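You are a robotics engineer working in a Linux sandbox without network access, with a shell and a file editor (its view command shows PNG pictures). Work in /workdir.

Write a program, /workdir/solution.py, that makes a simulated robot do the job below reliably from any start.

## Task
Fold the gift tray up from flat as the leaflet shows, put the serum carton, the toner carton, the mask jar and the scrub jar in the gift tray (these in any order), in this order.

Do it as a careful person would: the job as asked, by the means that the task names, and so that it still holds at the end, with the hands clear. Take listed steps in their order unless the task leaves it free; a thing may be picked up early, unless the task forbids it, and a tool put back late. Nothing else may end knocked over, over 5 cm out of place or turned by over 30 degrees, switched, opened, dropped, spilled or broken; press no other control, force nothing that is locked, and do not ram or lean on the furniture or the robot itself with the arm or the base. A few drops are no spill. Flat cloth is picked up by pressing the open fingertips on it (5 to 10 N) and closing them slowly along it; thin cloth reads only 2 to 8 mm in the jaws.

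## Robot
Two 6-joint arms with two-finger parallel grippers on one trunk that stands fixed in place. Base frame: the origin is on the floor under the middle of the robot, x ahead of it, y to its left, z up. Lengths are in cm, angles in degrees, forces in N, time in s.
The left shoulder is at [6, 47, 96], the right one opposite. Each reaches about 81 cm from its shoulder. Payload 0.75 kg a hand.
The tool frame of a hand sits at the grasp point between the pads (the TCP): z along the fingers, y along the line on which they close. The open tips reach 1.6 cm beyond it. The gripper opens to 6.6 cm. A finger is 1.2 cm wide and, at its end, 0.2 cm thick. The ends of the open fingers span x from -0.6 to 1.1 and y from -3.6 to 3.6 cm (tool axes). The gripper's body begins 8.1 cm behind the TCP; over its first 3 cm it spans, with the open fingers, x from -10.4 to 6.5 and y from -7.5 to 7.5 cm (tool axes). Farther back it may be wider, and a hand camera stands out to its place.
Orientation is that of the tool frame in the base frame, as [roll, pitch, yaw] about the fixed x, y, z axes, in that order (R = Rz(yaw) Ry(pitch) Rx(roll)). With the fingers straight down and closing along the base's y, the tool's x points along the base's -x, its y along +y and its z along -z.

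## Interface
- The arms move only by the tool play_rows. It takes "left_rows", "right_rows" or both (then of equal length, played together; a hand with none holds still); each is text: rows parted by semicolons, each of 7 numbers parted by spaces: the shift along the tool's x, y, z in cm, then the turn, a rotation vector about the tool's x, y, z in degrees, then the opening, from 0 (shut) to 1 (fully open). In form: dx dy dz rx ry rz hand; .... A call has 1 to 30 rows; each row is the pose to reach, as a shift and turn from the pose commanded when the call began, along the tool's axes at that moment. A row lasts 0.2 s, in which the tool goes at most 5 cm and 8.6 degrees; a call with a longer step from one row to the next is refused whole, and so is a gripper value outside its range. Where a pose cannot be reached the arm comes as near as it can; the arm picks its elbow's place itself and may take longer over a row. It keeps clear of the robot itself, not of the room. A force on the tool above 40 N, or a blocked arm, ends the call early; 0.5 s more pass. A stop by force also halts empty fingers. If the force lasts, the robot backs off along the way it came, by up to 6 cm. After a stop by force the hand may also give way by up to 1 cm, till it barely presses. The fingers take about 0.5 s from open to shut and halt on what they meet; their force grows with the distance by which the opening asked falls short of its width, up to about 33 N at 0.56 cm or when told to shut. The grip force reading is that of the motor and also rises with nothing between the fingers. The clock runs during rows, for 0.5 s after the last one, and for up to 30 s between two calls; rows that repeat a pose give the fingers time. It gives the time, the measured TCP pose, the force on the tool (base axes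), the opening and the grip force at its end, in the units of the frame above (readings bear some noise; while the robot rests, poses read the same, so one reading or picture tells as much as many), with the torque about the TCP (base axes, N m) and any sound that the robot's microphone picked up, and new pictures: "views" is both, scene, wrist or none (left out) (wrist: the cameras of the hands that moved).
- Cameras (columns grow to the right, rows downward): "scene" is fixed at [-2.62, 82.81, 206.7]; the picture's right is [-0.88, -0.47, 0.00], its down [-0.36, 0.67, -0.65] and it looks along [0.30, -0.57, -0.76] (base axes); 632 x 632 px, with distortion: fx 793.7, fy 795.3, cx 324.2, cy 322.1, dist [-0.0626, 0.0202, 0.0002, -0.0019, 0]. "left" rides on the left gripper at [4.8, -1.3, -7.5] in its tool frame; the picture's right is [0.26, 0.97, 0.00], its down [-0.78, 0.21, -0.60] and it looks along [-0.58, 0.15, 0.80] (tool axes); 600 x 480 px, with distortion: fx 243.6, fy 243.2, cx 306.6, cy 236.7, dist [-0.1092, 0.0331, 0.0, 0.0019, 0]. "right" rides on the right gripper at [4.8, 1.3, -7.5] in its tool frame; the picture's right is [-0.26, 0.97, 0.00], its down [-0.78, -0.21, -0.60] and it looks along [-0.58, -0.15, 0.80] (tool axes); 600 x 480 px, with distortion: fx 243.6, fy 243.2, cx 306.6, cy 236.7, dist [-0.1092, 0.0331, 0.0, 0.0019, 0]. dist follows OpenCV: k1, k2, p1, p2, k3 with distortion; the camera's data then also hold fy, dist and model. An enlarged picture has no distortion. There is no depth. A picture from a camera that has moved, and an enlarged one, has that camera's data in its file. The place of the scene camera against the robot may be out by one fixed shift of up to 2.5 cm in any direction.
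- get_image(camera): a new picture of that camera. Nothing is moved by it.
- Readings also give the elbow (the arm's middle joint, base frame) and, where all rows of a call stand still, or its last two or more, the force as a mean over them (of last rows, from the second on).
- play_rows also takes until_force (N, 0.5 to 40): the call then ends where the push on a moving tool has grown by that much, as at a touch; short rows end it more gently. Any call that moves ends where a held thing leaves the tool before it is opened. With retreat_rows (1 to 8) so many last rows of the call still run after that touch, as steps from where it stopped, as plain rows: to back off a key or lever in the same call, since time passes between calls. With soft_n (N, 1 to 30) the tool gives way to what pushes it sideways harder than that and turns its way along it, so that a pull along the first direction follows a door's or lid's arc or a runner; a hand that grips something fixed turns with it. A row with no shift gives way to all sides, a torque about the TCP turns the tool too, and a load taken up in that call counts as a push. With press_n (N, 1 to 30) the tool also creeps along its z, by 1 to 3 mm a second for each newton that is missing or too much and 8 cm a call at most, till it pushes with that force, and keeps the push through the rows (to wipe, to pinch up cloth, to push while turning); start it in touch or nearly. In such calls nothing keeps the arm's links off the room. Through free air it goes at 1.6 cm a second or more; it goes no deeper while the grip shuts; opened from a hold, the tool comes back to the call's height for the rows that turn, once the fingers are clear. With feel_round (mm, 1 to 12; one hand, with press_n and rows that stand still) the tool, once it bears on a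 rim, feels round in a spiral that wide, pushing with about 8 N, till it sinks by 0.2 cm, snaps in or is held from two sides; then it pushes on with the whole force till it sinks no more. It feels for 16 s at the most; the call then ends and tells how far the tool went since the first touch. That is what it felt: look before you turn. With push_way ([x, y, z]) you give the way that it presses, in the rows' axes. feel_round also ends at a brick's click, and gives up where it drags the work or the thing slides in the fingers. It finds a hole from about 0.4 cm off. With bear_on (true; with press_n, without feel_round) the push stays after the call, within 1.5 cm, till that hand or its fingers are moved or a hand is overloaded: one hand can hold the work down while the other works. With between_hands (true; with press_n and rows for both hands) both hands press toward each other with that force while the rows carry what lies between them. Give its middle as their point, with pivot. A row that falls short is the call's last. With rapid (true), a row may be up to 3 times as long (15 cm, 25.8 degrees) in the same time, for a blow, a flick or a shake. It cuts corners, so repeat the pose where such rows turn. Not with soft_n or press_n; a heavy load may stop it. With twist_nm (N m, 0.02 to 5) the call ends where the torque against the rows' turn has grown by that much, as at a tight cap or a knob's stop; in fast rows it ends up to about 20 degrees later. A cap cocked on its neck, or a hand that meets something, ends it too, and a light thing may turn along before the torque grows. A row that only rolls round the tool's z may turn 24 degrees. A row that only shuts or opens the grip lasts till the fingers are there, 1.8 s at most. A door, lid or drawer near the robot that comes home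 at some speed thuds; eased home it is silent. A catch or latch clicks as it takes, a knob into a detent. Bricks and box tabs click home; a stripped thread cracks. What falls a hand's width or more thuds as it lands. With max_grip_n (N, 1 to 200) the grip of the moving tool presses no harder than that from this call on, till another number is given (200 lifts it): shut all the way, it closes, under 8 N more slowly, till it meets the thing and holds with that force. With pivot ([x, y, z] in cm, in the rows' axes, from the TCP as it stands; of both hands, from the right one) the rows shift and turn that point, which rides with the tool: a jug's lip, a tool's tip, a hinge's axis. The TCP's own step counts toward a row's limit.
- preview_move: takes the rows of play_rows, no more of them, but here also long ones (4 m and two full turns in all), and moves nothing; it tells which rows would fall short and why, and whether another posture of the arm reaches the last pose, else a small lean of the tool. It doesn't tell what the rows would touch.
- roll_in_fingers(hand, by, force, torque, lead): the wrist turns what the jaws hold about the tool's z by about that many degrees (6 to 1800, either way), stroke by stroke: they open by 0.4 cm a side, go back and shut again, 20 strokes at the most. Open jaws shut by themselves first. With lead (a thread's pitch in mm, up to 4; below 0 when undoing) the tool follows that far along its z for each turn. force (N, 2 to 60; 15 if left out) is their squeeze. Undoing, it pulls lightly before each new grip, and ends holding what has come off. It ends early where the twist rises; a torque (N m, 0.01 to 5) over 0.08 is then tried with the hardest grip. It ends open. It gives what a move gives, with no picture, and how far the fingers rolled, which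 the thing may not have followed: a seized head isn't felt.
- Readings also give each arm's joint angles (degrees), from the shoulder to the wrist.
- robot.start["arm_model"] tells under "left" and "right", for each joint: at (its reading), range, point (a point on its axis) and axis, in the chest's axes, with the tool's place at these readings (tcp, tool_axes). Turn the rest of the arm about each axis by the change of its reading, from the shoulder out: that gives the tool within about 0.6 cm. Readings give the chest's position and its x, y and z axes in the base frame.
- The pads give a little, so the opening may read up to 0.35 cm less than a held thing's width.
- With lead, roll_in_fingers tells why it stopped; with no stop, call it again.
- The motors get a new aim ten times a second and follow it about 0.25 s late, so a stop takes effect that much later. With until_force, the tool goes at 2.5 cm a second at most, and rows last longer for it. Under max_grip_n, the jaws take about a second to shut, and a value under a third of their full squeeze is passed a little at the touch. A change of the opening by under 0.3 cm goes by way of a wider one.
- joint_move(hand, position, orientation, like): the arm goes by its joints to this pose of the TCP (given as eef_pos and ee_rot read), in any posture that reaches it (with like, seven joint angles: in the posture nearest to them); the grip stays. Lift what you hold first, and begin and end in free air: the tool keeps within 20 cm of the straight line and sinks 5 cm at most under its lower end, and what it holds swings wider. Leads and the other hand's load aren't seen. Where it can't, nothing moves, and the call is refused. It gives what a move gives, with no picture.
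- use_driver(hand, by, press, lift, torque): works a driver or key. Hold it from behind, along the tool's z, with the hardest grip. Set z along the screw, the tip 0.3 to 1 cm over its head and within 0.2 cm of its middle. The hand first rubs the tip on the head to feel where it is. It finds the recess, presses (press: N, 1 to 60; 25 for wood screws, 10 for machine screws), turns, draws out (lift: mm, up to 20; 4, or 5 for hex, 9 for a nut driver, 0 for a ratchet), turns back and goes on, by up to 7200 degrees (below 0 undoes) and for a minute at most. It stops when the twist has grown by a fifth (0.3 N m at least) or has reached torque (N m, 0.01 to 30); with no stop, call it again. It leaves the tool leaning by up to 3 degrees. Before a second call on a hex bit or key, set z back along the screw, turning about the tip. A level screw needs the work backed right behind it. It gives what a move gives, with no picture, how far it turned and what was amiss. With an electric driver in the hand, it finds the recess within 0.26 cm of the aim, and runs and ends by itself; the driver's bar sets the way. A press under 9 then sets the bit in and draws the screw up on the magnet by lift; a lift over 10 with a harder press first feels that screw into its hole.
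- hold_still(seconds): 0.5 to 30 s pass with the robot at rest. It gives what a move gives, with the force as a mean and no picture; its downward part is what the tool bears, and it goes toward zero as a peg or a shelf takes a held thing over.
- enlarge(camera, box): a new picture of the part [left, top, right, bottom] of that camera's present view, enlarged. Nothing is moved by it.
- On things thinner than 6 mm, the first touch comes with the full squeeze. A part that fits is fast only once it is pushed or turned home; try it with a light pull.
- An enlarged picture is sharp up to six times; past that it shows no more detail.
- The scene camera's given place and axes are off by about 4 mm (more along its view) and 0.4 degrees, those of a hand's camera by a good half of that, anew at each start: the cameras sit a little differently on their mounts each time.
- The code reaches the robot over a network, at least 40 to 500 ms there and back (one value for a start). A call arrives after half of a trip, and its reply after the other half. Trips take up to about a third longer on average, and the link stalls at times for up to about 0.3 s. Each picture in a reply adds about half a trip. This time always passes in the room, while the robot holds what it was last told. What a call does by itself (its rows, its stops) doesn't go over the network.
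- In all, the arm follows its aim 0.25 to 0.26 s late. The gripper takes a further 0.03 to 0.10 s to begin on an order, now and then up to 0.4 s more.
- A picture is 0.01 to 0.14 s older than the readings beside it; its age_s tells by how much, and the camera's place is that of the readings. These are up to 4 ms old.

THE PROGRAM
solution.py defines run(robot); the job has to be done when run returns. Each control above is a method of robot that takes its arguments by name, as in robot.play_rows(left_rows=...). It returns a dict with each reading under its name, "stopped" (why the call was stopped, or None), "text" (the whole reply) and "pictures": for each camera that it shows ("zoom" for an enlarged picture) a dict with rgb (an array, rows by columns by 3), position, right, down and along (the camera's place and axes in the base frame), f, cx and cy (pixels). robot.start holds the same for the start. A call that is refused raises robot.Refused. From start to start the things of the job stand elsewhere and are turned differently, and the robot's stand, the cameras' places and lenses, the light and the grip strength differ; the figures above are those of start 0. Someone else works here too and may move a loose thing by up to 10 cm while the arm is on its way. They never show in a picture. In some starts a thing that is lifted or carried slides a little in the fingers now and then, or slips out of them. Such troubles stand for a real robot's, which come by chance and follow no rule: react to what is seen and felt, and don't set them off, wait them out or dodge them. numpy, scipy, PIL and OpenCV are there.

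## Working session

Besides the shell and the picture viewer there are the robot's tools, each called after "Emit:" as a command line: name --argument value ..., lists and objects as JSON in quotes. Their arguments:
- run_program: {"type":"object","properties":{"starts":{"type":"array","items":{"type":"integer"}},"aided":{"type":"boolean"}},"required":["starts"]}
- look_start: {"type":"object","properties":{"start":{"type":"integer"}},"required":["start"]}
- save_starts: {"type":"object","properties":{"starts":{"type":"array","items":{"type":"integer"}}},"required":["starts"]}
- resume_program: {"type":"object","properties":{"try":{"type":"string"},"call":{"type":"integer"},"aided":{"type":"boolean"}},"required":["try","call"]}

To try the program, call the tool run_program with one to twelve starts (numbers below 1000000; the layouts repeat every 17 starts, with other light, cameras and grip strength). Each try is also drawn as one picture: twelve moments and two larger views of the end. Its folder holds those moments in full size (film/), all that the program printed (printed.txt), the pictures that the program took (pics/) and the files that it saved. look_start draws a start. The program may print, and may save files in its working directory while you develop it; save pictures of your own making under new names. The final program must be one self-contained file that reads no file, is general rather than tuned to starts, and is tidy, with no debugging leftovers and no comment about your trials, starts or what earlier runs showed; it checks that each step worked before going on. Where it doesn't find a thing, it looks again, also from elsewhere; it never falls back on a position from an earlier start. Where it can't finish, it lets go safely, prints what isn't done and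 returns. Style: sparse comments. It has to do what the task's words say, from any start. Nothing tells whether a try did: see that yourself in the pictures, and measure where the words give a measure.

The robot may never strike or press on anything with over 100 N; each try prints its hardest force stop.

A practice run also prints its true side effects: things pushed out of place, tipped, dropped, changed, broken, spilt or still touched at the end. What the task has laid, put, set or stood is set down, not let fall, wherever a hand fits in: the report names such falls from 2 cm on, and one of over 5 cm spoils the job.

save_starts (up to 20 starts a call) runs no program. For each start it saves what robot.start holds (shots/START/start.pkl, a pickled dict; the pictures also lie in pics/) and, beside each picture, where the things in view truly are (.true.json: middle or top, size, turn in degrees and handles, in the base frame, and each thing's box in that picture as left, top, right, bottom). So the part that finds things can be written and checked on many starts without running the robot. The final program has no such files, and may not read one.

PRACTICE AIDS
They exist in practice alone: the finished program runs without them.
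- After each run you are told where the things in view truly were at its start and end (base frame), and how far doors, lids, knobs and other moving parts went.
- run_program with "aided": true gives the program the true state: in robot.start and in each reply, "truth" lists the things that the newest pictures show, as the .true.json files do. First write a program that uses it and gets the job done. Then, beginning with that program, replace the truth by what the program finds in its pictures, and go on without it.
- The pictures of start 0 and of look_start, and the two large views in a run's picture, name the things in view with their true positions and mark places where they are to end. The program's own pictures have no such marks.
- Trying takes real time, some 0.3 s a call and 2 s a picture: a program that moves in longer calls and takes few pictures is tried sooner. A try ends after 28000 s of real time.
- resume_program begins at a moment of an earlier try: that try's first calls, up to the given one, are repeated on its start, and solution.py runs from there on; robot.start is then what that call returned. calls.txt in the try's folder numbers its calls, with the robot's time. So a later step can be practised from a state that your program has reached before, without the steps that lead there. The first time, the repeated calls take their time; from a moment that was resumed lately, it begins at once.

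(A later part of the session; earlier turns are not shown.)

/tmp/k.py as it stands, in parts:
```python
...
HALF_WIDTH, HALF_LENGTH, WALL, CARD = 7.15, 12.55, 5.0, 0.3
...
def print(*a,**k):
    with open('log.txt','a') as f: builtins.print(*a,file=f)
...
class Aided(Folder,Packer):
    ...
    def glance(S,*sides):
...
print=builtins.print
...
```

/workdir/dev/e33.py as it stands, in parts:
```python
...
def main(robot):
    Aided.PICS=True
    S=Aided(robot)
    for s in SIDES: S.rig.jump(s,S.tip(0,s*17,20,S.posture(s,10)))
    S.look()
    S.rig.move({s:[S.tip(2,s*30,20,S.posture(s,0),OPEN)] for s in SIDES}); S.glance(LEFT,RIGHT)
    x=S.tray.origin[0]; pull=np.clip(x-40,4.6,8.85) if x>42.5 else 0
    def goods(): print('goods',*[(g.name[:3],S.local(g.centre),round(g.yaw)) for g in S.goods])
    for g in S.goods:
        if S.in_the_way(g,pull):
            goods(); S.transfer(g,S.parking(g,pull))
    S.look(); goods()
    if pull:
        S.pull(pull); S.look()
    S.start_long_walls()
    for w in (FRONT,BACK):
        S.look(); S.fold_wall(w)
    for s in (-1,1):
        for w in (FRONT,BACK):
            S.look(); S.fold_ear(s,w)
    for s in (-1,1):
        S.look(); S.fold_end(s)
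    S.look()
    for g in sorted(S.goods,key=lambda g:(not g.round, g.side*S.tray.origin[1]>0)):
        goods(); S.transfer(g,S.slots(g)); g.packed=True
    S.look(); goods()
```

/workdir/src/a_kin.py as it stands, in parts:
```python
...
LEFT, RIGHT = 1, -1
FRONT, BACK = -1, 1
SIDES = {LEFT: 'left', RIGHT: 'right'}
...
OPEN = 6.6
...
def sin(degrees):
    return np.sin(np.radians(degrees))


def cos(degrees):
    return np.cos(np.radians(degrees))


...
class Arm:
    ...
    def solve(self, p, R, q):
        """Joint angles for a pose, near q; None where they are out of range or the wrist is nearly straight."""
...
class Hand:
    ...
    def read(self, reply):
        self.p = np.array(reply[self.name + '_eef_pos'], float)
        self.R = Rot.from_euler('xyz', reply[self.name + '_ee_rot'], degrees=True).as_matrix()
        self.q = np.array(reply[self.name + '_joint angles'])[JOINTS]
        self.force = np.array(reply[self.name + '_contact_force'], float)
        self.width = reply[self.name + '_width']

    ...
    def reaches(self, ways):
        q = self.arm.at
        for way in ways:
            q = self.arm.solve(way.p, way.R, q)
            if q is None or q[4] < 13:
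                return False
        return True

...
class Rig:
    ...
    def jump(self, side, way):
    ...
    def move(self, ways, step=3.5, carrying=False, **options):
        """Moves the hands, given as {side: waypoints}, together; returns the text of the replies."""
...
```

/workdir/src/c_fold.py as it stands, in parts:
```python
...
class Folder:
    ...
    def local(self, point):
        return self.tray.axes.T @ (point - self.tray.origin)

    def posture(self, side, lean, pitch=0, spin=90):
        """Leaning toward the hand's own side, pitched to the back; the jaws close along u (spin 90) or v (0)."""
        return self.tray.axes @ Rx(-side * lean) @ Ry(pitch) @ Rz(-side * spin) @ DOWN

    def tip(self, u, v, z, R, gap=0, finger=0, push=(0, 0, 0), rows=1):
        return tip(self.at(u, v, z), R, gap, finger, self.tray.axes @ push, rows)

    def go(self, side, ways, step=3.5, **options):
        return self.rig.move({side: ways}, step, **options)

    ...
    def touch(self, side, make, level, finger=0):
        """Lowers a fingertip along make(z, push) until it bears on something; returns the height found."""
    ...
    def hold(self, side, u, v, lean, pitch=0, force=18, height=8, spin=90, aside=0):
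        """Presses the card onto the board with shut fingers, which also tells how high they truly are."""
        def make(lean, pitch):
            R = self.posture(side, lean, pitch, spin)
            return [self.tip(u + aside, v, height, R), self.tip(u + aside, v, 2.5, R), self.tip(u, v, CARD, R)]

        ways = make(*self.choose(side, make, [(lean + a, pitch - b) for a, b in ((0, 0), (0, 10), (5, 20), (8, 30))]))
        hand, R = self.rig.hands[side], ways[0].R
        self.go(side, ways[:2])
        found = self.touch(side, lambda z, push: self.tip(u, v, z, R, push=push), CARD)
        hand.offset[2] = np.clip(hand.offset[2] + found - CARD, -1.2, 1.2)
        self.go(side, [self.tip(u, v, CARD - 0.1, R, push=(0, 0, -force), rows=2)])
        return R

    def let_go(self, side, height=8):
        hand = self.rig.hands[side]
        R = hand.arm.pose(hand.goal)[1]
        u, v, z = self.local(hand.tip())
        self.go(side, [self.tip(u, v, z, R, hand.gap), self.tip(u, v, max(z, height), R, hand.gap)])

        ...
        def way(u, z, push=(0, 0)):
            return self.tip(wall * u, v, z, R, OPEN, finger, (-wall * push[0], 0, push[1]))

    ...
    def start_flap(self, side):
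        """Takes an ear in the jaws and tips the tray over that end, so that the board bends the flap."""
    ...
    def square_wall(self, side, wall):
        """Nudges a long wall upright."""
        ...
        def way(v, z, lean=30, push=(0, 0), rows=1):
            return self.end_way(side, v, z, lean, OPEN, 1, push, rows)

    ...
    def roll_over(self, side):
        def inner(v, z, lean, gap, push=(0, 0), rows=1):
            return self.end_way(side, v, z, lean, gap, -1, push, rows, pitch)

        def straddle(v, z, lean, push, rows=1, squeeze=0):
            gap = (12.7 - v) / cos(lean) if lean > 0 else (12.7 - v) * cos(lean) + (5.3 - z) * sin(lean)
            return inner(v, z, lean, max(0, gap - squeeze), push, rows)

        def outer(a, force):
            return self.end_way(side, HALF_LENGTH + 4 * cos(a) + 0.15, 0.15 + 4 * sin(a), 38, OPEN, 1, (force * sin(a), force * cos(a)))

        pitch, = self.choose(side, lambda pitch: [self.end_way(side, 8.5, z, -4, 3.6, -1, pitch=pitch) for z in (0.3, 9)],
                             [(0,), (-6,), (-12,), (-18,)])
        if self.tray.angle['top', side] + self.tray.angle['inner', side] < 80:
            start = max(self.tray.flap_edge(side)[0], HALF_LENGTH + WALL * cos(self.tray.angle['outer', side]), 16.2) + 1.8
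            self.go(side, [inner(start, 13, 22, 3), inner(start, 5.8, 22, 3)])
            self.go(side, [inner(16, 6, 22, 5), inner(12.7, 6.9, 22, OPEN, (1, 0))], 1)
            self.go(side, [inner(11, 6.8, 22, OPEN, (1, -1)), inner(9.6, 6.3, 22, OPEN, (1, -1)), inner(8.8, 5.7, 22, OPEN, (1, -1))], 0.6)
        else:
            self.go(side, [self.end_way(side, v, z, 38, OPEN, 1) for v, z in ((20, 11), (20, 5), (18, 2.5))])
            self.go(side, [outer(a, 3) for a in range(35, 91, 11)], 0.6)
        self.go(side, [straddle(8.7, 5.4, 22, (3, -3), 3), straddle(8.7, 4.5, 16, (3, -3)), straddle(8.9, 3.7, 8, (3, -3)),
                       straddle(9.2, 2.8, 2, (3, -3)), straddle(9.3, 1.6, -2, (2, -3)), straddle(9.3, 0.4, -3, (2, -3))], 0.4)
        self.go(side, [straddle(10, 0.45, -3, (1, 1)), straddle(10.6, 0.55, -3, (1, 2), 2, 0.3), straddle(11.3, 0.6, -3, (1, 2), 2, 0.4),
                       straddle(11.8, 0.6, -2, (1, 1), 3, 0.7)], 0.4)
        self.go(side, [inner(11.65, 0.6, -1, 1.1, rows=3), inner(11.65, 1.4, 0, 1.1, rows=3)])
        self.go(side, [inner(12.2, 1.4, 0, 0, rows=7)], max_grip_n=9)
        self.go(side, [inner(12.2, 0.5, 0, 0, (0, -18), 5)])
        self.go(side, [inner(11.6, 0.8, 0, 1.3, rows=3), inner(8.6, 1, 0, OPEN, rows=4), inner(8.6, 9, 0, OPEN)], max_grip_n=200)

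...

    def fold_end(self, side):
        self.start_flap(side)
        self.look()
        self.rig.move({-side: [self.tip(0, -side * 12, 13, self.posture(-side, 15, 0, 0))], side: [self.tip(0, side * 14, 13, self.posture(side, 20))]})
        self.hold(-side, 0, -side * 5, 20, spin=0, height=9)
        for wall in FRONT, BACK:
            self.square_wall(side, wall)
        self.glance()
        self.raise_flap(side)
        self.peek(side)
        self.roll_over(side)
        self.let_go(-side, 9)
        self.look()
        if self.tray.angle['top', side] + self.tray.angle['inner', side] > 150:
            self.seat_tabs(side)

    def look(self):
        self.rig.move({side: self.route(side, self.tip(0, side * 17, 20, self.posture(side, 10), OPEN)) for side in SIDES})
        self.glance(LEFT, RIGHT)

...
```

```bash
cd /workdir; ./seg 063_start4 3 4; ./seg 063_start4 8 11;  ./seg 063_start13 16 18
```

```text
glance 3 T39.2,6.1,2
goods ('ser', array([-9 , 35.8, 1.8]), 84) ('ton', array([-8.4, -33.6, 1.8]), -112) ('mas', array([17.4, 20 , 2 ]), 0) ('scr', array([13.4, -23.8, 2 ]), 0)
[26] hold l [10.2 -4.9 2.2] w0.00 e[-0.2 0.2 -0.3] o0.0 F[-6 5 2.] T39.2,6.1,2
[27] touch l [10.5 -5.1 1 ] w0.00 e[0 -0 0.9] o0.0 F[-10 11 16.] T39.3,6.1,2
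[28] hold l [10.3 -4.9 0.2] w0.00 e[-0.2 0.1 0.1] o0.7 F[6 -9 13.] T39.3,6.1,2
[29] start_long_walls r [-8.1 -5.9 4 ][-13.6 -8.9 2.1] w6.53 e[-0.2 0.2 0.1] o0.0 F[0 2 2.] T39.2,6.1,2
[30] touch r [-8.1 -6.1 2.1][-13.6 -9.1 0.2] w6.56 e[-0.2 -0 0.4] o0.0 F[-3 -7 15.] T39.2,6.2,2
[31] start_long_walls r [-6.6 -5.7 2.5][-12 -9.1 0.4] w6.60 e[-0.3 0.2 0.2] o0.0 F[-16 -8 9.] T39.4,6.4,2
[32] start_long_walls r [0.5 -7.9 13.9][-4.8 -11.1 11.7] w6.56 e[2.9 -1.7 -0.3] o0.0 F[-1 0 -4.] T39.6,6.5,3
[33] start_long_walls r [-6.6 -9.5 2.2][-12.9 -8.9 0.6] w6.56 e[-0 0.2 0.1] o0.0 F[2 1 3.] T39.6,6.5,3
[34] start_long_walls r [3.9 -10.6 15.2][-2.2 -9.9 12.9] w6.56 e[0.8 -0.7 -0.2] o0.0 F[-5 -6 0.] T39.6,6.5,3
[35] start_long_walls r [-1.9 -9.1 13.8] w0.00 e[0.1 0 0 ] o0.0 F[5 6 -1.] T39.6,6.5,3
[36] start_long_walls r [-7.7 -6 4.1][-13.3 -9 2.1] w6.60 e[-0 0.1 0.1] o0.0 F[1 2 1.] T39.6,6.5,3
[37] touch r [-7.9 -6.2 2.1][-13.4 -9.3 0.2] w6.60 e[-0.1 -0.2 0.4] o0.0 F[-3 -8 20.] T39.6,6.5,3
[38] start_long_walls r [-5.6 -6 2.4][-10.8 -9.4 0.2] w6.60 e[0.6 -0.1 0.1] o0.0 F[-15 -8 4.] T40.2,6.8,4
[39] start_long_walls r [2.6 -8.7 13.8][-2.7 -11.9 11.5] w6.60 e[4 -2.5 -0.5] o0.0 F[-1 1 -3.] T40.9,6.9,7
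[40] start_long_walls r [-5.6 -9.6 2.1][-12 -9 0.5] w6.60 e[-0 0.1 0 ] o0.0 F[1 1 2.] T40.9,6.9,7
[41] start_long_walls r [5 -10.7 15.1][-1.2 -10 12.8] w6.60 e[0.8 -0.8 -0.3] o0.0 F[-5 -5 -1.] T40.9,6.9,7
[42] start_long_walls r [-2.1 -9.1 13.8] w0.02 e[-0.1 0.1 -0 ] o0.0 F[5 6 -1.] T40.9,7.0,7
[43] start_long_walls r [-6.8 -6 4 ][-12.4 -9 2.1] w6.57 e[-0.1 0.1 0.1] o0.0 F[0 2 2.] T40.9,7.0,7
[44] touch r [-7.1 -6.1 2.1][-12.5 -9.2 0.2] w6.56 e[-0.3 -0.1 0.4] o0.0 F[-3 -6 15.] T40.8,7.0,7
[45] start_long_walls r [-4.4 -6.4 2.3][-9.8 -9.6 0.2] w6.60 e[0.8 -0.4 0 ] o0.0 F[-10 -8 4.] T40.8,7.0,7
[46] start_long_walls r [2.2 -7.7 14.2][-3.2 -10.8 12.1] w6.59 e[2.5 -1.5 0 ] o0.0 F[-2 -2 -2.] bw=4 T40.8,7.0,7
[47] start_long_walls r [-4.6 -9.5 2.1][-10.9 -9 0.5] w6.59 e[0 0.1 0 ] o0.0 F[1 1 3.] bw=4 T40.8,7.0,7
[48] start_long_walls r [4.7 -9.4 15.4][-1.5 -8.8 13.2] w6.60 e[-0.5 0.3 0 ] o0.0 F[-9 -7 4.] bw=50 fw=4 row=2 T43.6,7.4,7
[49] start_long_walls r [-1.1 -9.4 13.3][-1.6 -9.4 13.1] w0.58 e[0.6 -0.3 -0.6] o0.0 F[10 11 -2.] bw=47 fw=15 row=2 T43.1,7.2,7
[50] start_long_walls r [-3.6 -9.6 7.2][-4 -9.6 7.3] w0.37 e[1.5 -0.5 0.3] o0.0 F[1 -2 1.] bw=16 fw=86 row=2 T40.6,6.6,8
[51] start_long_walls r [-5 -9.1 8.5][-8.8 -8.7 7.4] w4.01 e[-0.3 0.2 -0.1] o0.0 F[2 4 -3.] bw=17 fw=39 low=2 row=2 T40.6,6.7,8
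[52] start_long_walls r [-6.7 -9.2 14.4][-10.6 -8.9 13.5] w4.01 e[-0.1 0 -0.1] o0.0 F[1 1 -3.] bw=17 fw=39 low=2 row=2 T40.6,6.7,8
[53] let_go l [11.2 -3.3 5.9] w0.00 e[-0.2 0 -0.1] o0.7 F[-0 0 -3.] bw=17 fw=39 T40.3,6.6,8
[54] look l [-3.3 16.9 20 ][3.3 16.9 20 ] w6.58 e[-0 -0.1 0 ] o0.7 F[5 -3 -0.] bw=17 fw=39 T40.3,6.6,8
[54] look r [3.4 -17.2 19.9][-3.2 -17.2 19.9] w6.58 e[0.1 -0.2 -0.1] o0.0 F[-5 -5 -1.] bw=17 fw=39 T40.3,6.6,8
glance 4 bw=17 fw=39 T40.3,6.6,8
glance 8 bw=84 fw=82 rbe=89 rfe=88 T39.2,6.8,12
[114] fold_ear l [-10.2 9.6 7.1] w0.03 e[0.1 0.1 0.1] o0.3 F[-0 -1 1.] bw=84 fw=82 rbe=89 rfe=88 T39.2,6.8,12
[115] hold r [-4.8 -7.6 2.6] w0.01 e[-0.2 0.1 0.1] o0.3 F[0 2 2.] bw=84 fw=82 rbe=89 rfe=88 T39.2,6.8,12
[116] touch r [-5.6 -8.1 0.3] w0.01 e[0.5 -0.3 0.2] o0.3 F[2 0 12.] bw=84 fw=77 rbe=89 rfe=86 T39.1,6.7,12
[117] hold r [-5.7 -8.1 0.3] w0.01 e[0.5 -0.3 0.1] o0.3 F[2 2 7.] bw=84 fw=76 rbe=89 rfe=86 T39.1,6.7,12
[118] fold_ear l [-10.3 9.5 1.6] w0.03 e[0.1 -0 0 ] o0.3 F[1 -1 2.] bw=84 fw=76 rbe=89 rfe=86 T39.0,6.7,12
[119] fold_ear l [-10.1 15.2 1.7][-5.1 15.1 1.7] w5.02 e[-0.2 -0.1 0.1] o0.3 F[-4 4 4.] bw=84 fw=83 lfe=47 rbe=89 rfe=86 T39.7,6.4,6
[120] fold_ear l [-8 8.1 1.6][-4.2 8.1 1.6] w3.78 e[0.2 0.1 -0 ] o0.3 F[-2 4 2.] bw=84 fw=82 lfe=168 rbe=89 rfe=86 T39.8,6.3,6
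[121] fold_ear l [-7.7 8.1 1.9][-5.7 8.1 1.9] w2.02 e[0.4 0.2 0.1] o0.3 F[3 -1 -3.] bw=84 fw=71 lfe=172 rbe=89 rfe=83 T39.4,6.5,7
[122] fold_ear l [-9.4 11.9 9.9][-3.4 11.9 9.9] w5.96 e[0 -0.1 -0.1] o0.3 F[4 -4 -2.] bw=84 fw=75 lfe=94 rbe=89 rfe=83 T39.4,6.5,7
[123] let_go r [-5.8 -8.2 8.8] w0.01 e[0.1 -0.1 -0.2] o0.3 F[-1 -0 -3.] bw=84 fw=75 lfe=94 rbe=89 rfe=83 T39.4,6.5,7
[124] look l [-3.2 17 20 ][3.4 17.1 19.9] w6.61 e[0.1 0.1 -0 ] o0.3 F[-0 -0 -3.] bw=84 fw=75 lfe=94 rbe=89 rfe=83 T39.4,6.5,7
[124] look r [3.3 -17.1 19.8][-3.3 -17.1 19.9] w6.62 e[0 -0.1 -0.1] o0.3 F[-1 0 -3.] bw=84 fw=75 lfe=94 rbe=89 rfe=83 T39.4,6.5,7
glance 9 bw=84 fw=75 lfe=94 rbe=89 rfe=83 T39.4,6.5,7
[128] fold_ear l [10.1 9.6 6.9] w0.00 e[-0.2 0.1 -0.1] o0.3 F[-5 3 1.] bw=84 fw=75 lfe=94 rbe=89 rfe=83 T39.4,6.5,7
[129] hold r [4.4 -7.5 2.4] w0.00 e[-0.3 0.2 -0.1] o0.3 F[2 2 1.] bw=84 fw=75 lfe=94 rbe=89 rfe=83 T39.4,6.5,7
[130] touch r [5.8 -7.8 0.3] w0.00 e[-0.3 -0.1 0.2] o0.3 F[-12 -11 10.] bw=83 fw=75 lfe=94 rbe=89 rfe=83 T39.7,6.7,7
[131] hold r [5.8 -7.8 0.3] w0.00 e[-0.3 -0.1 0.1] o0.3 F[-6 -3 10.] bw=83 fw=75 lfe=94 rbe=89 rfe=83 T39.7,6.7,7
[132] fold_ear l [10.5 9.6 1.8] w0.00 e[0.2 0.1 0.2] o0.3 F[1 -0 5.] bw=83 fw=75 lfe=94 rbe=89 rfe=83 T39.7,6.7,7
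[133] fold_ear l [5.2 15.4 1.6][10.2 15.4 1.6] w5.04 e[0.3 0.2 0 ] o0.3 F[6 -2 -3.] bw=83 fw=75 lbe=65 lfe=94 rbe=89 rfe=83 T39.7,6.7,7
[134] fold_ear l [4.6 8.4 1.5][8.4 8.4 1.5] w3.83 e[0.1 0.4 -0.1] o0.3 F[-5 5 2.] bw=83 fw=75 lbe=147 lfe=94 rbe=89 rfe=83 T39.7,6.6,8
[135] fold_ear l [6.1 8 1.7][8.1 8 1.7] w1.97 e[-0 -0 -0.1] o0.3 F[-2 1 2.] bw=84 fw=75 lbe=167 lfe=94 rbe=89 rfe=83 T39.4,6.4,9
[136] fold_ear l [3.4 11.9 9.9][9.3 11.9 9.9] w5.91 e[-0 -0.1 -0.1] o0.3 F[6 -3 -2.] bw=83 fw=75 lbe=90 lfe=94 rbe=89 rfe=83 T39.4,6.4,9
[137] let_go r [5.7 -7.8 8.8] w0.00 e[-0.1 -0.1 -0.2] o0.3 F[-1 -0 -4.] bw=83 fw=75 lbe=90 lfe=94 rbe=89 rfe=83 T39.4,6.4,9
[138] look l [-3.2 17.1 20.1][3.2 17.1 20.1] w6.42 e[0 0.1 0.1] o0.3 F[4 -4 0.] bw=83 fw=75 lbe=90 lfe=94 rbe=89 rfe=83 T39.4,6.4,9
[138] look r [3.4 -16.9 20 ][-3.3 -16.9 20 ] w6.61 e[0 0.1 0 ] o0.3 F[7 6 2.] bw=83 fw=75 lbe=90 lfe=94 rbe=89 rfe=83 T39.4,6.4,9
glance 10 bw=83 fw=75 lbe=90 lfe=94 rbe=89 rfe=83 T39.4,6.4,9
[142] start_flap r [-4.4 -14.4 7.7][-4.4 -10.4 7.7] w3.99 e[-0.1 -0.1 -0.1] o0.3 F[-5 -6 1.] bw=83 fw=75 lbe=90 lfe=94 rbe=89 rfe=83 T39.4,6.4,9
[142] start_flap l [0.1 28.1 20.1] w0.00 e[0.1 0.1 0.1] o0.3 F[4 -2 0.] bw=83 fw=75 lbe=90 lfe=94 rbe=89 rfe=83 T39.4,6.4,9
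[143] start_flap r [-4.5 -12.4 1.6] w0.21 e[-0.2 0 -0.2] o0.3 F[-1 1 2.] bw=83 fw=75 lbe=90 lfe=94 rbe=89 rfe=87 T39.4,6.5,9
[144] start_flap r [-4.4 -13.8 1.3] w0.21 e[-0.1 0 0.1] o0.3 F[1 1 11.] bw=83 fw=71 lbe=90 lfe=94 rbe=88 rfe=64 row=37 T33.9,4.2,36
[145] start_flap r [-4.4 -12.7 1.5] w0.28 e[-0 -0.2 -0.3] o0.3 F[-5 -6 3.] bw=83 fw=77 lbe=90 lfe=94 rbe=88 rfe=66 row=15 T34.4,7.4,29
[146] start_flap r [-4.3 -13.3 9.6][-4.3 -11.4 9.6] w1.95 e[0 0 -0.2] o0.3 F[0 0 -3.] bw=83 fw=77 lbe=90 lfe=94 rbe=88 rfe=69 row=15 T34.4,7.4,29
[147] look l [-3.3 17 20 ][3.2 17 20 ] w6.57 e[-0.1 0 -0 ] o0.3 F[-4 2 -1.] bw=83 fw=77 lbe=90 lfe=94 rbe=88 rfe=69 row=15 T34.4,7.4,29
[147] look r [3.3 -16.9 19.9][-3.3 -16.9 20 ] w6.60 e[-0.1 0.1 -0 ] o0.3 F[1 2 -1.] bw=83 fw=77 lbe=90 lfe=94 rbe=88 rfe=69 row=15 T34.4,7.4,29
glance 11 bw=83 fw=77 lbe=90 lfe=94 rbe=88 rfe=69 row=15 T34.4,7.4,29
glance 16 bw=91 fw=90 lbe=89 lfe=91 low=21 rbe=90 rfe=90 riw=87 row=90 rwt=92 T40.8,-4.7,-1
[205] fold_end r [0 -12.2 13.2] w0.03 e[0 -0.2 0.2] o-0.1 F[2 0 2.] bw=91 fw=90 lbe=89 lfe=91 low=21 rbe=90 rfe=90 riw=87 row=90 rwt=92 T40.8,-4.7,-1
[205] fold_end l [-0.1 13.9 12.6] w0.00 e[-0.1 -0.1 -0.4] o-0.1 F[0 -0 2.] bw=91 fw=90 lbe=89 lfe=91 low=21 rbe=90 rfe=90 riw=87 row=90 rwt=92 T40.8,-4.7,-1
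[206] hold r [0.1 -5.3 2.7] w0.03 e[0.1 -0.2 0.2] o-0.1 F[1 1 2.] bw=91 fw=90 lbe=89 lfe=91 low=21 rbe=90 rfe=90 riw=87 row=90 rwt=92 T40.8,-4.7,-1
[207] touch r [-0.1 -5.5 0.3] w0.03 e[-0.1 -0.5 0.2] o-0.1 F[-4 -4 11.] bw=91 fw=90 lbe=89 lfe=91 low=21 rbe=90 rfe=90 riw=87 row=90 rwt=92 T40.8,-4.7,-1
[208] hold r [-0.1 -5.5 0.3] w0.03 e[-0.1 -0.5 0.1] o-0.1 F[2 5 14.] bw=91 fw=90 lbe=89 lfe=91 low=21 rbe=90 rfe=90 riw=87 row=90 rwt=92 T40.8,-4.7,-1
[209] square_wall l [-10.1 7.9 3.9] w0.00 e[-0.1 -0.1 -0.1] o-0.1 F[1 -0 3.] bw=91 fw=90 lbe=89 lfe=91 low=21 rbe=90 rfe=90 riw=87 row=90 rwt=92 T40.8,-4.7,-1
[210] square_wall l [-7.1 8.3 3.9] w0.00 e[0.3 0.3 -0.1] o-0.1 F[-6 7 3.] bw=91 fw=90 lbe=89 lfe=91 low=21 rbe=90 rfe=90 riw=87 row=90 rwt=92 T40.8,-4.7,-1
[211] square_wall l [-10.2 7.8 6.3] w0.00 e[-0.2 -0.2 -0.2] o-0.1 F[0 1 -4.] bw=91 fw=90 lbe=89 lfe=91 low=21 rbe=90 rfe=90 riw=87 row=90 rwt=92 T40.8,-4.7,-1
[212] square_wall l [9.9 8.2 3.8] w0.00 e[-0.1 0.2 -0.2] o-0.1 F[2 -2 2.] bw=91 fw=90 lbe=89 lfe=91 low=21 rbe=90 rfe=90 riw=87 row=90 rwt=92 T40.8,-4.7,-1
[213] square_wall l [7.2 7.8 4.2] w0.00 e[-0.2 -0.2 0.2] o-0.1 F[12 -6 -2.] bw=92 fw=90 lbe=89 lfe=91 low=20 rbe=90 rfe=90 riw=87 row=90 rwt=92 T40.6,-4.7,0
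[214] square_wall l [10.1 8.2 6.5] w0.00 e[0.1 0.1 0 ] o-0.1 F[-1 1 -4.] bw=92 fw=90 lbe=89 lfe=91 low=20 rbe=90 rfe=90 riw=87 row=90 rwt=92 T40.5,-4.7,0
[215] raise_flap l [-0 18 5.3][-0 23.7 2 ] w6.58 e[-0 -0 0.] o-0.1 F[1 -1 2.] bw=92 fw=90 lbe=89 lfe=91 low=20 rbe=90 rfe=90 riw=87 row=90 rwt=92 T40.5,-4.7,0
[216] raise_flap l [-0.2 14 3.6][-0.3 19.6 0.2] w6.59 e[-0.3 -0.7 0.2] o-0.1 F[-4 4 2.] bw=92 fw=90 lbe=89 lfe=91 low=22 rbe=90 rfe=90 riw=87 row=90 rwt=92 T40.5,-4.7,0
[217] raise_flap l [-0.3 12.4 7 ][-0.5 18.1 3.6] w6.59 e[-0.4 -0.6 -0 ] o-0.1 F[-1 1 -6.] bw=92 fw=90 lbe=89 lfe=91 liw=3 low=38 lwt=4 rbe=90 rfe=90 riw=87 row=90 rwt=92 
[218] raise_flap l [-0.1 7.5 10.3][-0.2 13.2 6.9] w6.59 e[-0.2 -0.1 -0.2] o-0.1 F[-6 7 -0.] bw=92 fw=90 lbe=90 lfe=91 liw=3 low=85 lwt=5 rbe=90 rfe=90 riw=87 row=90 rwt=9
[219] raise_flap l [-0.6 5 8.1][-0.4 10.7 4.9] w6.48 e[-0.5 -0.2 -0.1] o-0.1 F[1 -2 10.] bw=92 fw=90 lbe=90 lfe=92 liw=12 low=90 lwt=100 rbe=90 rfe=90 riw=87 row=90 rwt=9
[220] raise_flap l [0 15.3 15.1][0 21.1 11.8] w6.62 e[0 0 -0.2] o-0.1 F[0 -1 -3.] bw=92 fw=90 lbe=90 lfe=92 low=90 lwt=53 rbe=90 rfe=90 riw=87 row=90 rwt=92 T40.5,-4.7,0
[221] peek l [-0.1 15.8 16.7][-0 22.2 15 ] w6.62 e[-0.1 0 -0.2] o-0.1 F[-4 4 -0.] bw=92 fw=90 lbe=90 lfe=92 low=90 lwt=53 rbe=90 rfe=90 riw=87 row=90 rwt=92 T40.5,-4.7,0
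glance 17 bw=92 fw=90 lbe=90 lfe=92 low=90 lwt=53 rbe=90 rfe=90 riw=87 row=90 rwt=92 T40.5,-4.7,0
[224] roll_over l [0 18.2 5.9][0 21 4.7] w3.06 e[0 0.2 0.1] o-0.1 F[2 0 2.] bw=92 fw=90 lbe=90 lfe=92 low=50 lwt=53 rbe=90 rfe=90 riw=87 row=90 rwt=92 T40.5,-4.7,0
[225] roll_over l [-0 12.7 6.8][-0.1 18.8 4.3] w6.59 e[-0 0 -0.1] o-0.1 F[-4 4 2.] bw=92 fw=90 lbe=90 lfe=91 low=76 lwt=55 rbe=90 rfe=90 riw=87 row=90 rwt=92 T40.5,-4.7,0
[226] roll_over l [-0 8.7 5.6][-0 14.8 3.1] w6.60 e[-0 -0.1 -0.1] o-0.1 F[-5 5 2.] bw=92 fw=90 lbe=90 lfe=91 liw=5 low=90 lwt=83 rbe=90 rfe=90 riw=87 row=90 rwt=92 T40.5,
[227] roll_over l [-0 9.6 0.4][-0.1 13.1 0.6] w3.53 e[-0 0.5 0 ] o-0.1 F[-10 18 10.] bw=92 fw=90 lbe=90 lfe=90 liw=64 low=90 lwt=82 rbe=90 rfe=90 riw=87 row=90 rwt=92 T40
[228] roll_over l [-0 11 0.4][-0 13.1 0.5] w2.11 e[-0 0.2 -0.2] o-0.1 F[6 -5 -2.] bw=92 fw=90 lbe=90 lfe=90 liw=131 low=90 lwt=30 rbe=90 rfe=90 riw=87 row=90 rwt=92 T40.5
[229] roll_over l [-0.2 11 0.5][-0.3 13.1 0.5] w2.07 e[-0.2 -0.1 -0.9] o-0.1 F[8 -13 -12.] bw=92 fw=90 lbe=90 lfe=90 liw=133 low=90 lwt=28 rbe=90 rfe=90 riw=87 row=90 rwt
[230] roll_over l [-0.3 11.1 0.5][-0.3 13.2 0.5] w2.10 e[-0.3 -0.1 -0.9] o-0.1 F[9 -12 -10.] bw=92 fw=90 lbe=90 lfe=90 liw=133 low=90 lwt=28 rbe=90 rfe=90 riw=87 row=90 r
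[231] roll_over l [-0.3 11.1 0.4][-0.3 13.2 0.4] w2.10 e[-0.3 -0.1 -0.1] o-0.1 F[-2 -1 22.] bw=92 fw=90 lbe=90 lfe=90 liw=132 low=90 lwt=29 rbe=90 rfe=90 riw=87 row=90 rw
[232] roll_over l [0.1 8.6 8.6][0.1 15.1 8.7] w6.58 e[0.1 -0.1 -0.3] o-0.1 F[-0 0 -3.] bw=92 fw=90 lbe=89 lfe=90 liw=73 low=52 lwt=48 rbe=90 rfe=90 riw=87 row=90 rwt=92 T
[233] let_go r [-0.1 -5.9 9 ] w0.03 e[0 -0.2 0.1] o-0.1 F[-1 1 -3.] bw=92 fw=90 lbe=89 lfe=89 liw=73 low=52 lwt=48 rbe=90 rfe=90 riw=87 row=90 rwt=92 T40.4,-4.7,0
[234] look l [-3.3 17 20 ][3.3 17 20 ] w6.58 e[0 -0 -0.] o-0.1 F[5 -6 0.] bw=92 fw=90 lbe=89 lfe=89 liw=73 low=52 lwt=48 rbe=90 rfe=90 riw=87 row=90 rwt=92 T40.4,-4.7,0
[234] look r [3.2 -17.1 20.1][-3.3 -17.1 20.1] w6.56 e[-0 -0.1 0.1] o-0.1 F[5 4 -1.] bw=92 fw=90 lbe=89 lfe=89 liw=73 low=52 lwt=48 rbe=90 rfe=90 riw=87 row=90 rwt=92 T40
glance 18 bw=92 fw=90 lbe=89 lfe=89 liw=73 low=52 lwt=48 rbe=90 rfe=90 riw=87 row=90 rwt=92 T40.4,-4.7,0
```

```bash
cd /workdir; for s in 10 13 15 3 4; do echo == $s; grep -E "roll_over|>>" runs/063_start$s/log.txt | sed -e 's/ q5=[0-9]*//' -e 's/\. \+/ /g' -e 's/\[ \+/[/g' -e 's/  */ /g' -e 's/ [lr][bf]e=-\?[0-9]*//g' -e 's/ [bf]w=[0-9]*//g' -e 's/roll_over //' -e 's/ riw=8[678] row=\(89\|90\) rwt=9[23]//' | cut -c1-150 | awk 'NR%10!=1 && NR%10!=2'; done
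```

```text
== 10
[169] r [0.1 -14.9 3.2][0.1 -8.8 5.7] w6.60 e[0.1 -0 -0 ] o-0.3 F[-2 -4 2.] riw=15 row=90 rwt=73 T40.8,3.3,0
[170] r [0.1 -12.4 0.5][0.1 -9.2 0.4] w3.19 e[0.1 0 0 ] o-0.3 F[-3 -8 4.] riw=55 row=90 rwt=99 T40.8,3.3,0
[171] r [0 -12.2 0.5][0 -11.3 0.5] w0.88 e[0 0.1 -0.1] o-0.3 F[6 5 -3.] riw=111 row=90 rwt=69 T40.8,3.4,0
[172] r [-0.4 -12.3 0.7][-0.4 -11.2 0.7] w1.16 e[-0.4 0.5 -0.7] o-0.3 F[7 10 -4.] riw=108 row=90 rwt=70 T40.7,3.4,0
[173] r [-0.4 -12.3 0.8][-0.4 -11.3 0.8] w0.95 e[-0.4 0.4 -0.6] o-0.3 F[4 9 -3.] riw=110 row=90 rwt=70 T40.7,3.4,0
 >> heard: click, click
[174] r [-0.4 -12.3 0.3][-0.4 -11.3 0.3] w0.96 e[-0.4 0.4 -0.2] o-0.3 F[1 4 21.] riw=100 row=90 rwt=80 T40.7,3.4,0
[175] r [-0.2 -15.1 8.9][-0.2 -8.5 8.9] w6.60 e[-0.2 0.1 -0.1] o-0.3 F[0 1 -3.] riw=99 row=90 rwt=80 T40.7,3.3,0
[218] l [0.2 8.9 5.7][0.1 14.9 3.3] w6.51 e[0.1 0 0 ] o0.2 F[-4 5 3.] liw=5 low=90 lwt=80 T39.3,3.4,-3
[219] l [-0 9.2 0.5][-0.1 12.4 0.6] w3.19 e[-0 -0.1 0 ] o0.2 F[-3 6 5.] liw=54 low=90 lwt=100 T39.3,3.4,-3
[220] l [0.1 11.4 0.5][0 12.3 0.5] w0.86 e[0.1 0 -0.1] o0.2 F[6 -3 -4.] liw=110 low=90 lwt=70 T39.3,3.4,-3
[221] l [-0.3 11.2 1.2][-0.3 12.3 1.2] w1.12 e[-0.3 -0.4 -0.2] o0.2 F[4 -6 -4.] liw=109 low=90 lwt=69 T39.3,3.4,-3
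[222] l [-0.3 11.4 1.4][-0.3 12.3 1.4] w0.91 e[-0.3 -0.3 -0 ] o0.2 F[2 -3 -1.] liw=109 low=90 lwt=71 T39.3,3.4,-3
 >> heard: click, click
[223] l [-0.4 11.4 0.2][-0.4 12.3 0.1] w0.96 e[-0.4 -0.3 -0.3] o0.2 F[3 -6 13.] liw=99 low=90 lwt=82 T39.3,3.4,-3
[224] l [-0.1 8.7 8.9][-0.1 15.3 8.9] w6.57 e[-0.1 0.1 -0.1] o0.2 F[1 1 -2.] liw=97 low=90 lwt=82 T39.2,3.5,-3
== 13
[176] r [-0.1 -14.8 3.3][-0 -8.8 5.7] w6.54 e[-0.1 0 0 ] o-0.1 F[-5 -4 2.] riw=5 row=90 rwt=79 T40.8,-5.0,-2
 >> stopped in row 15 (right hand): the held thing left the tool; the commanded pose is now the measured one
[178] r [0.2 -12.7 0.5][0.2 -9.6 0.4] w3.15 e[0.2 -0.3 -0 ] o-0.1 F[-3 -8 11.] riw=55 row=89 rwt=98 T40.8,-4.9,-2
[179] r [0.2 -12.6 0.6][0.2 -11.7 0.5] w0.82 e[0.2 -0.3 -0 ] o-0.1 F[7 4 -7.] riw=110 row=90 rwt=70 T40.8,-4.8,-2
[180] r [-0 -12.7 1.5][-0 -11.6 1.5] w1.15 e[-0 0 0.1] o-0.1 F[5 6 -4.] riw=100 row=90 rwt=79 T40.8,-4.8,-2
[181] r [0.1 -12.6 1.6][0.1 -11.7 1.6] w0.87 e[0.1 0 0.2] o-0.1 F[5 6 -1.] riw=101 row=90 rwt=80 T40.8,-4.8,-2
 >> heard: click, click
[182] r [-0 -12.6 0.4][-0 -11.7 0.4] w0.91 e[-0 0 -0.1] o-0.1 F[1 4 16.] riw=97 row=90 rwt=83 T40.8,-4.9,-2
[225] l [-0 12.7 6.8][-0.1 18.8 4.3] w6.59 e[-0 0 -0.1] o-0.1 F[-4 4 2.] low=76 lwt=55 T40.5,-4.7,0
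[226] l [-0 8.7 5.6][-0 14.8 3.1] w6.60 e[-0 -0.1 -0.1] o-0.1 F[-5 5 2.] liw=5 low=90 lwt=83 T40.5,-4.7,0
[227] l [-0 9.6 0.4][-0.1 13.1 0.6] w3.53 e[-0 0.5 0 ] o-0.1 F[-10 18 10.] liw=64 low=90 lwt=82 T40.5,-4.7,0
[228] l [-0 11 0.4][-0 13.1 0.5] w2.11 e[-0 0.2 -0.2] o-0.1 F[6 -5 -2.] liw=131 low=90 lwt=30 T40.5,-4.8,0
[229] l [-0.2 11 0.5][-0.3 13.1 0.5] w2.07 e[-0.2 -0.1 -0.9] o-0.1 F[8 -13 -12.] liw=133 low=90 lwt=28 T40.4,-4.7,0
[230] l [-0.3 11.1 0.5][-0.3 13.2 0.5] w2.10 e[-0.3 -0.1 -0.9] o-0.1 F[9 -12 -10.] liw=133 low=90 lwt=28 T40.4,-4.7,1
[231] l [-0.3 11.1 0.4][-0.3 13.2 0.4] w2.10 e[-0.3 -0.1 -0.1] o-0.1 F[-2 -1 22.] liw=132 low=90 lwt=29 T40.4,-4.7,1
[232] l [0.1 8.6 8.6][0.1 15.1 8.7] w6.58 e[0.1 -0.1 -0.3] o-0.1 F[-0 0 -3.] liw=73 low=52 lwt=48 T40.4,-4.7,0
== 15
[167] r [0 -14.8 3.2][0.1 -8.7 5.7] w6.59 e[0 0.1 0 ] o0.4 F[-4 -6 3.] riw=12 row=90 rwt=76 T37.2,7.8,16
 >> stopped in row 15 (right hand): the held thing left the tool; the commanded pose is now the measured one
[169] r [-0.1 -12.4 0.3][-0 -9.3 0.2] w3.19 e[-0 -0 -0.2] o0.4 F[5 1 2.] riw=55 row=90 rwt=99 T37.2,7.8,16
[170] r [-0.1 -12.4 0.4][-0 -11.5 0.4] w0.88 e[-0 -0.1 -0.2] o0.4 F[10 10 -6.] riw=112 row=90 rwt=68 T37.2,7.8,16
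[171] r [-0.4 -12.7 1.5][-0.4 -11.4 1.5] w1.23 e[-0.5 0 0.1] o0.4 F[-1 4 -3.] riw=103 row=90 rwt=77 T37.0,7.8,15
[172] r [-0.3 -12.4 1.6][-0.3 -11.5 1.6] w0.96 e[-0.4 0.1 0.2] o0.4 F[2 3 0.] riw=102 row=90 rwt=79 T37.0,7.8,15
 >> heard: click, click
[173] r [-0.6 -12.4 0 ][-0.6 -11.4 0 ] w0.99 e[-0.6 0.1 -0.5] o0.4 F[4 7 15.] riw=100 row=90 rwt=81 T37.0,7.8,15
[216] l [-0.1 12.7 7 ][-0.2 18.8 4.5] w6.54 e[-0.1 -0.1 0.1] o-0.0 F[-3 4 1.] low=72 lwt=54 T36.5,8.2,14
[217] l [-0 8.9 5.7][-0 15 3.2] w6.54 e[-0 0.1 -0 ] o-0.0 F[-3 4 3.] liw=4 low=90 lwt=80 T36.5,8.2,15
[218] l [-0.1 9 0.3][-0.1 12.2 0.5] w3.20 e[-0 -0.3 -0.1] o-0.0 F[-4 8 7.] liw=52 low=90 lwt=100 T36.5,8.2,15
[219] l [-0.1 11.3 0.4][-0.1 12.1 0.5] w0.84 e[-0 -0.1 -0.2] o-0.0 F[4 -3 -4.] liw=112 low=90 lwt=68 T36.5,8.1,14
[220] l [-0.3 11.2 1.3][-0.3 12.4 1.3] w1.16 e[-0.2 -0.4 -0.1] o-0.0 F[4 -7 -5.] liw=102 low=90 lwt=79 T36.5,8.1,14
[221] l [-0.3 11.3 1.3][-0.3 12.1 1.3] w0.82 e[-0.2 -0.5 -0.1] o-0.0 F[3 -8 -1.] liw=101 low=90 lwt=79 T36.5,8.1,15
 >> heard: click, click
[222] l [-0.3 11.3 0.6][-0.3 12.2 0.6] w0.90 e[-0.2 -0.5 0.1] o-0.0 F[-0 -3 19.] liw=100 low=90 lwt=80 T36.5,8.1,15
== 3
[180] r [0.1 -14.9 3.2][0.1 -8.8 5.7] w6.60 e[0.1 0.1 -0 ] o0.1 F[-4 -4 4.] riw=6 row=91 rwt=80 T36.7,-1.8,12
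 >> stopped in row 15 (right hand): the held thing left the tool; the commanded pose is now the measured one
[182] r [0.2 -12.7 0.8][0.2 -9.5 0.6] w3.19 e[0.3 -0.2 0.2] o0.1 F[2 -3 3.] riw=54 row=90 rwt=99 T36.6,-1.8,12
[183] r [0.2 -12.6 0.9][0.2 -11.8 0.9] w0.81 e[0.2 -0.3 0.3] o0.1 F[6 2 -2.] riw=112 row=90 rwt=68 T36.6,-1.8,12
[184] r [-0.2 -12.8 1.5][-0.2 -11.6 1.5] w1.17 e[-0.2 -0 0.1] o0.1 F[3 4 -4.] riw=109 row=90 rwt=70 T36.6,-1.8,11
[185] r [-0.2 -12.6 1.5][-0.2 -11.8 1.5] w0.82 e[-0.2 -0 0.1] o0.1 F[4 4 -1.] riw=108 row=90 rwt=73 T36.6,-1.8,11
 >> heard: click, click
[186] r [-0.1 -12.6 0.8][-0.1 -11.7 0.8] w0.89 e[-0.1 -0 0.3] o0.1 F[-2 0 21.] riw=100 row=90 rwt=80 T36.6,-1.8,11
[229] l [0 12.6 6.8][-0 18.7 4.4] w6.61 e[0 -0.1 -0.1] o0.2 F[-4 5 2.] liw=2 low=76 lwt=54 T33.9,-3.0,0
[230] l [-0 8.9 5.6][-0 15 3.1] w6.61 e[-0 0.1 -0.1] o0.2 F[-4 4 3.] liw=5 low=90 lwt=83 T33.9,-3.1,0
 >> stopped in row 15 (left hand): the held thing left the tool; the commanded pose is now the measured one
[232] l [-0.4 9.3 0.1][-0.4 12.5 0.3] w3.12 e[-0.3 0 -0.3] o0.2 F[-2 8 3.] liw=55 low=90 lwt=99 T33.9,-3.0,0
[233] l [-0.3 11.5 0.3][-0.3 12.4 0.4] w0.84 e[-0.3 0.1 -0.2] o0.2 F[3 -4 -5.] liw=111 low=90 lwt=69 T33.9,-3.1,0
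[234] l [-0.4 11.4 1.3][-0.4 12.5 1.3] w1.11 e[-0.4 -0.3 -0.1] o0.2 F[3 -7 -5.] liw=109 low=90 lwt=69 T33.9,-3.0,0
[235] l [-0.4 11.5 1.4][-0.4 12.4 1.4] w0.87 e[-0.4 -0.2 -0 ] o0.2 F[3 -5 0.] liw=109 low=90 lwt=71 T33.9,-3.0,0
 >> heard: click, click
== 4
[172] r [0 -14.6 3.2][0 -8.6 5.7] w6.54 e[-0.1 0.2 0 ] o0.3 F[-2 -3 3.] riw=16 row=90 rwt=74 T34.2,7.3,28
[173] r [0.2 -12.8 0.5][0.3 -9.8 0.3] w2.98 e[0.4 -0.3 -0.1] o0.3 F[2 -6 8.] riw=58 row=90 rwt=98 T34.2,7.3,28
[174] r [-0 -12.8 0.3][-0 -9.8 0.3] w3.02 e[-0.3 0.4 -0.3] o0.3 F[11 14 -6.] riw=124 row=88 rwt=22 T34.1,7.2,28
[175] r [-0.6 -12.9 0.2][-0.7 -10 0.2] w2.95 e[-0.9 0.4 -1.1] o0.3 F[7 15 -10.] riw=124 row=88 rwt=22 T33.9,6.9,26
[176] r [-0.7 -12.9 0.3][-0.7 -10 0.3] w2.97 e[-1 0.3 -1.1] o0.3 F[4 11 -11.] riw=122 row=88 rwt=24 T33.9,6.9,26
[177] r [-0.7 -12.9 0.2][-0.8 -10 0.2] w2.97 e[-1 0.3 -0.3] o0.3 F[-3 -2 21.] riw=121 row=88 rwt=26 T33.8,6.9,26
[178] r [-0.1 -15.1 8.8][-0.1 -8.5 8.8] w6.57 e[-0.1 0 -0.2] o0.3 F[-0 -1 -4.] riw=71 row=51 rwt=44 T33.8,6.9,26
```

```bash
cd /workdir; python3 - <<'E'
s=open('src/c_fold.py').read()
s=s.replace("""        self.go(side, [self.tip(u, v, CARD - 0.1, R, push=(0, 0, -force), rows=2)])
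        return R""","""        self.go(side, [self.tip(u, v, CARD + 0.3, R, push=(0, 0, -3)), self.tip(u, v, CARD - 0.1, R, push=(0, 0, -force), rows=2)])""")
s=s.replace("""straddle(9.2, 2.8, 2, (3, -3)), straddle(9.3, 1.6, -2, (2, -3)), straddle(9.3, 0.4, -3, (2, -3))], 0.4)
        self.go(side, [straddle(10, 0.45, -3, (1, 1)), straddle(10.6, 0.55, -3, (1, 2), 2, 0.3), straddle(11.3, 0.6, -3, (1, 2), 2, 0.4),
                       straddle(11.8, 0.6, -2, (1, 1), 3, 0.7)], 0.4)""","""straddle(9.2, 2.8, 2, (3, -3)), straddle(9.8, 1.9, 0, (2, -3)), straddle(10.3, 1.4, -2, (2, -3)),
                       straddle(10.3, 0.4, -2, (2, -3))], 0.4)
        self.go(side, [straddle(10.7, 0.45, -2, (1, 1), 2, 0.3), straddle(11.3, 0.55, -2, (1, 2), 2, 0.4),
                       straddle(11.8, 0.55, -2, (1, 1), 3, 0.7)], 0.4)""")
s=s.replace("""    def fold_end(self, side):
        self.start_flap(side)
        self.look()
        self.rig.move({-side: [self.tip(0, -side * 12, 13, self.posture(-side, 15, 0, 0))], side: [self.tip(0, side * 14, 13, self.posture(side, 20))]})
        self.hold(-side, 0, -side * 5, 20, spin=0, height=9)
        for wall in FRONT, BACK:
            self.square_wall(side, wall)
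        self.glance()
""","""    def square_walls(self, side):
        \"\"\"Leaves the other hand holding the tray down.\"\"\"
        self.rig.move({-side: [self.tip(0, -side * 12, 13, self.posture(-side, 15, 0, 0))],
                       side: [self.tip(0, side * 14, 13, self.posture(side, 20))]})
        self.hold(-side, 0, -side * 5, 20, spin=0, height=9)
        for wall in FRONT, BACK:
            self.square_wall(side, wall)

    def fold_end(self, side):
        if side == RIGHT:
            self.square_walls(side)
            self.let_go(-side, 9)
            self.let_go(side, 9)
            self.look()
        self.start_flap(side)
        self.look()
        self.square_walls(side)
        self.glance()
""")
open('src/c_fold.py','w').write(s)
s=open('src/a_kin.py').read()
s=s.replace("""            q = self.arm.solve(way.p, way.R, q)
            if q is None or q[4] < 13:""","""            q = self.arm.solve(way.p + self.offset, way.R, q)
            if q is None or q[4] < 13:""")
open('src/a_kin.py','w').write(s)
s=open('dev/e33.py').read()
s=s.replace("np.clip(x-40,4.6,8.85)","np.clip(x-39.7,4.85,10)")
open('dev/e33.py','w').write(s)
E
cat > dev/e37.py <<'E'
import traceback
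def run(robot):
    try: main(robot)
    except Exception: print(traceback.format_exc()); builtins.print(traceback.format_exc()[-200:])
def main(robot):
    S=Aided(robot); self=S
    for s in SIDES: S.rig.jump(s,S.tip(0,s*17,20,S.posture(s,10)))
    S.look()
    holder = RIGHT if self.tray.origin[1] < 0 else LEFT
    side, v = -holder, np.clip(-self.tray.origin[1], -7, 7)
    self.hold(holder, HALF_WIDTH + 3.3, v + holder, 30, 0, spin=0, height=4, force=20)
    hand, v, reach = self.rig.hands[side], v + 3 * side, HALF_WIDTH * 2 + WALL
    edge=-12.15
    for slope,lean,spin,F,down in [(8,20,122,6,1),(8,20,122,3,1),(8,20,122,6,5),(8,20,122,3,5),(8,20,140,4,3),(14,20,115,4,3),(0,25,130,4,3),(8,10,130,4,3),(8,20,122,1,3),(8,20,122,9,5),(8,30,115,4,3),(8,20,105,4,3)]:
        S.glance()
        def finger(u, z, push=(0, 0, 0)):
            return self.tip(u, v, z, self.posture(side, lean, -slope, spin), OPEN, -side, push)
        def arc(angle, force):
            return finger(e + reach * (1 - cos(angle)), floor + reach * sin(angle),(force * cos(angle), 0, min(1.5,angle/2-down/2) - force * sin(angle)))
        if not hand.reaches([finger(edge-1.3,0),finger(edge,4)]): print('TRIAL',slope,lean,'unreachable'); continue
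        self.go(side, [finger(edge - 1.3, 3), finger(edge - 1.3, 1.5)])
        floor = self.touch(side, lambda z, push: finger(edge - 1.3, z, push), 0, -side)
        self.go(side, [finger(edge - 1, floor, (0, 0, -down)), finger(edge+0.2, floor-0.1, (F/2, 0, -down)),finger(edge+0.2, floor-0.1, (F, 0, -down))], 0.7)
        e,_,z = self.local(hand.tip(-side)); Fo=hand.force
        self.go(side, [arc(a, F) for a in (0,1,2,3,4.5,6,8,10,11)], 1)
        T=S.rig.truth
        print('TRIAL',slope,lean,spin,F,down,f'floor {floor:.2f} edge {e:.2f} dz {z-floor:.2f}',Fo,'->',T['gift tray']['tilt'],T['gift tray']['centre'],S.local(hand.tip(-side)),hand.force)
        self.go(side, [arc(5,2),finger(edge-1.5,2.5)], 1.5)
E
RES=7 ./mk2 dev/e37.py; python3 -c "import solution"
```

```text
(no output)
```

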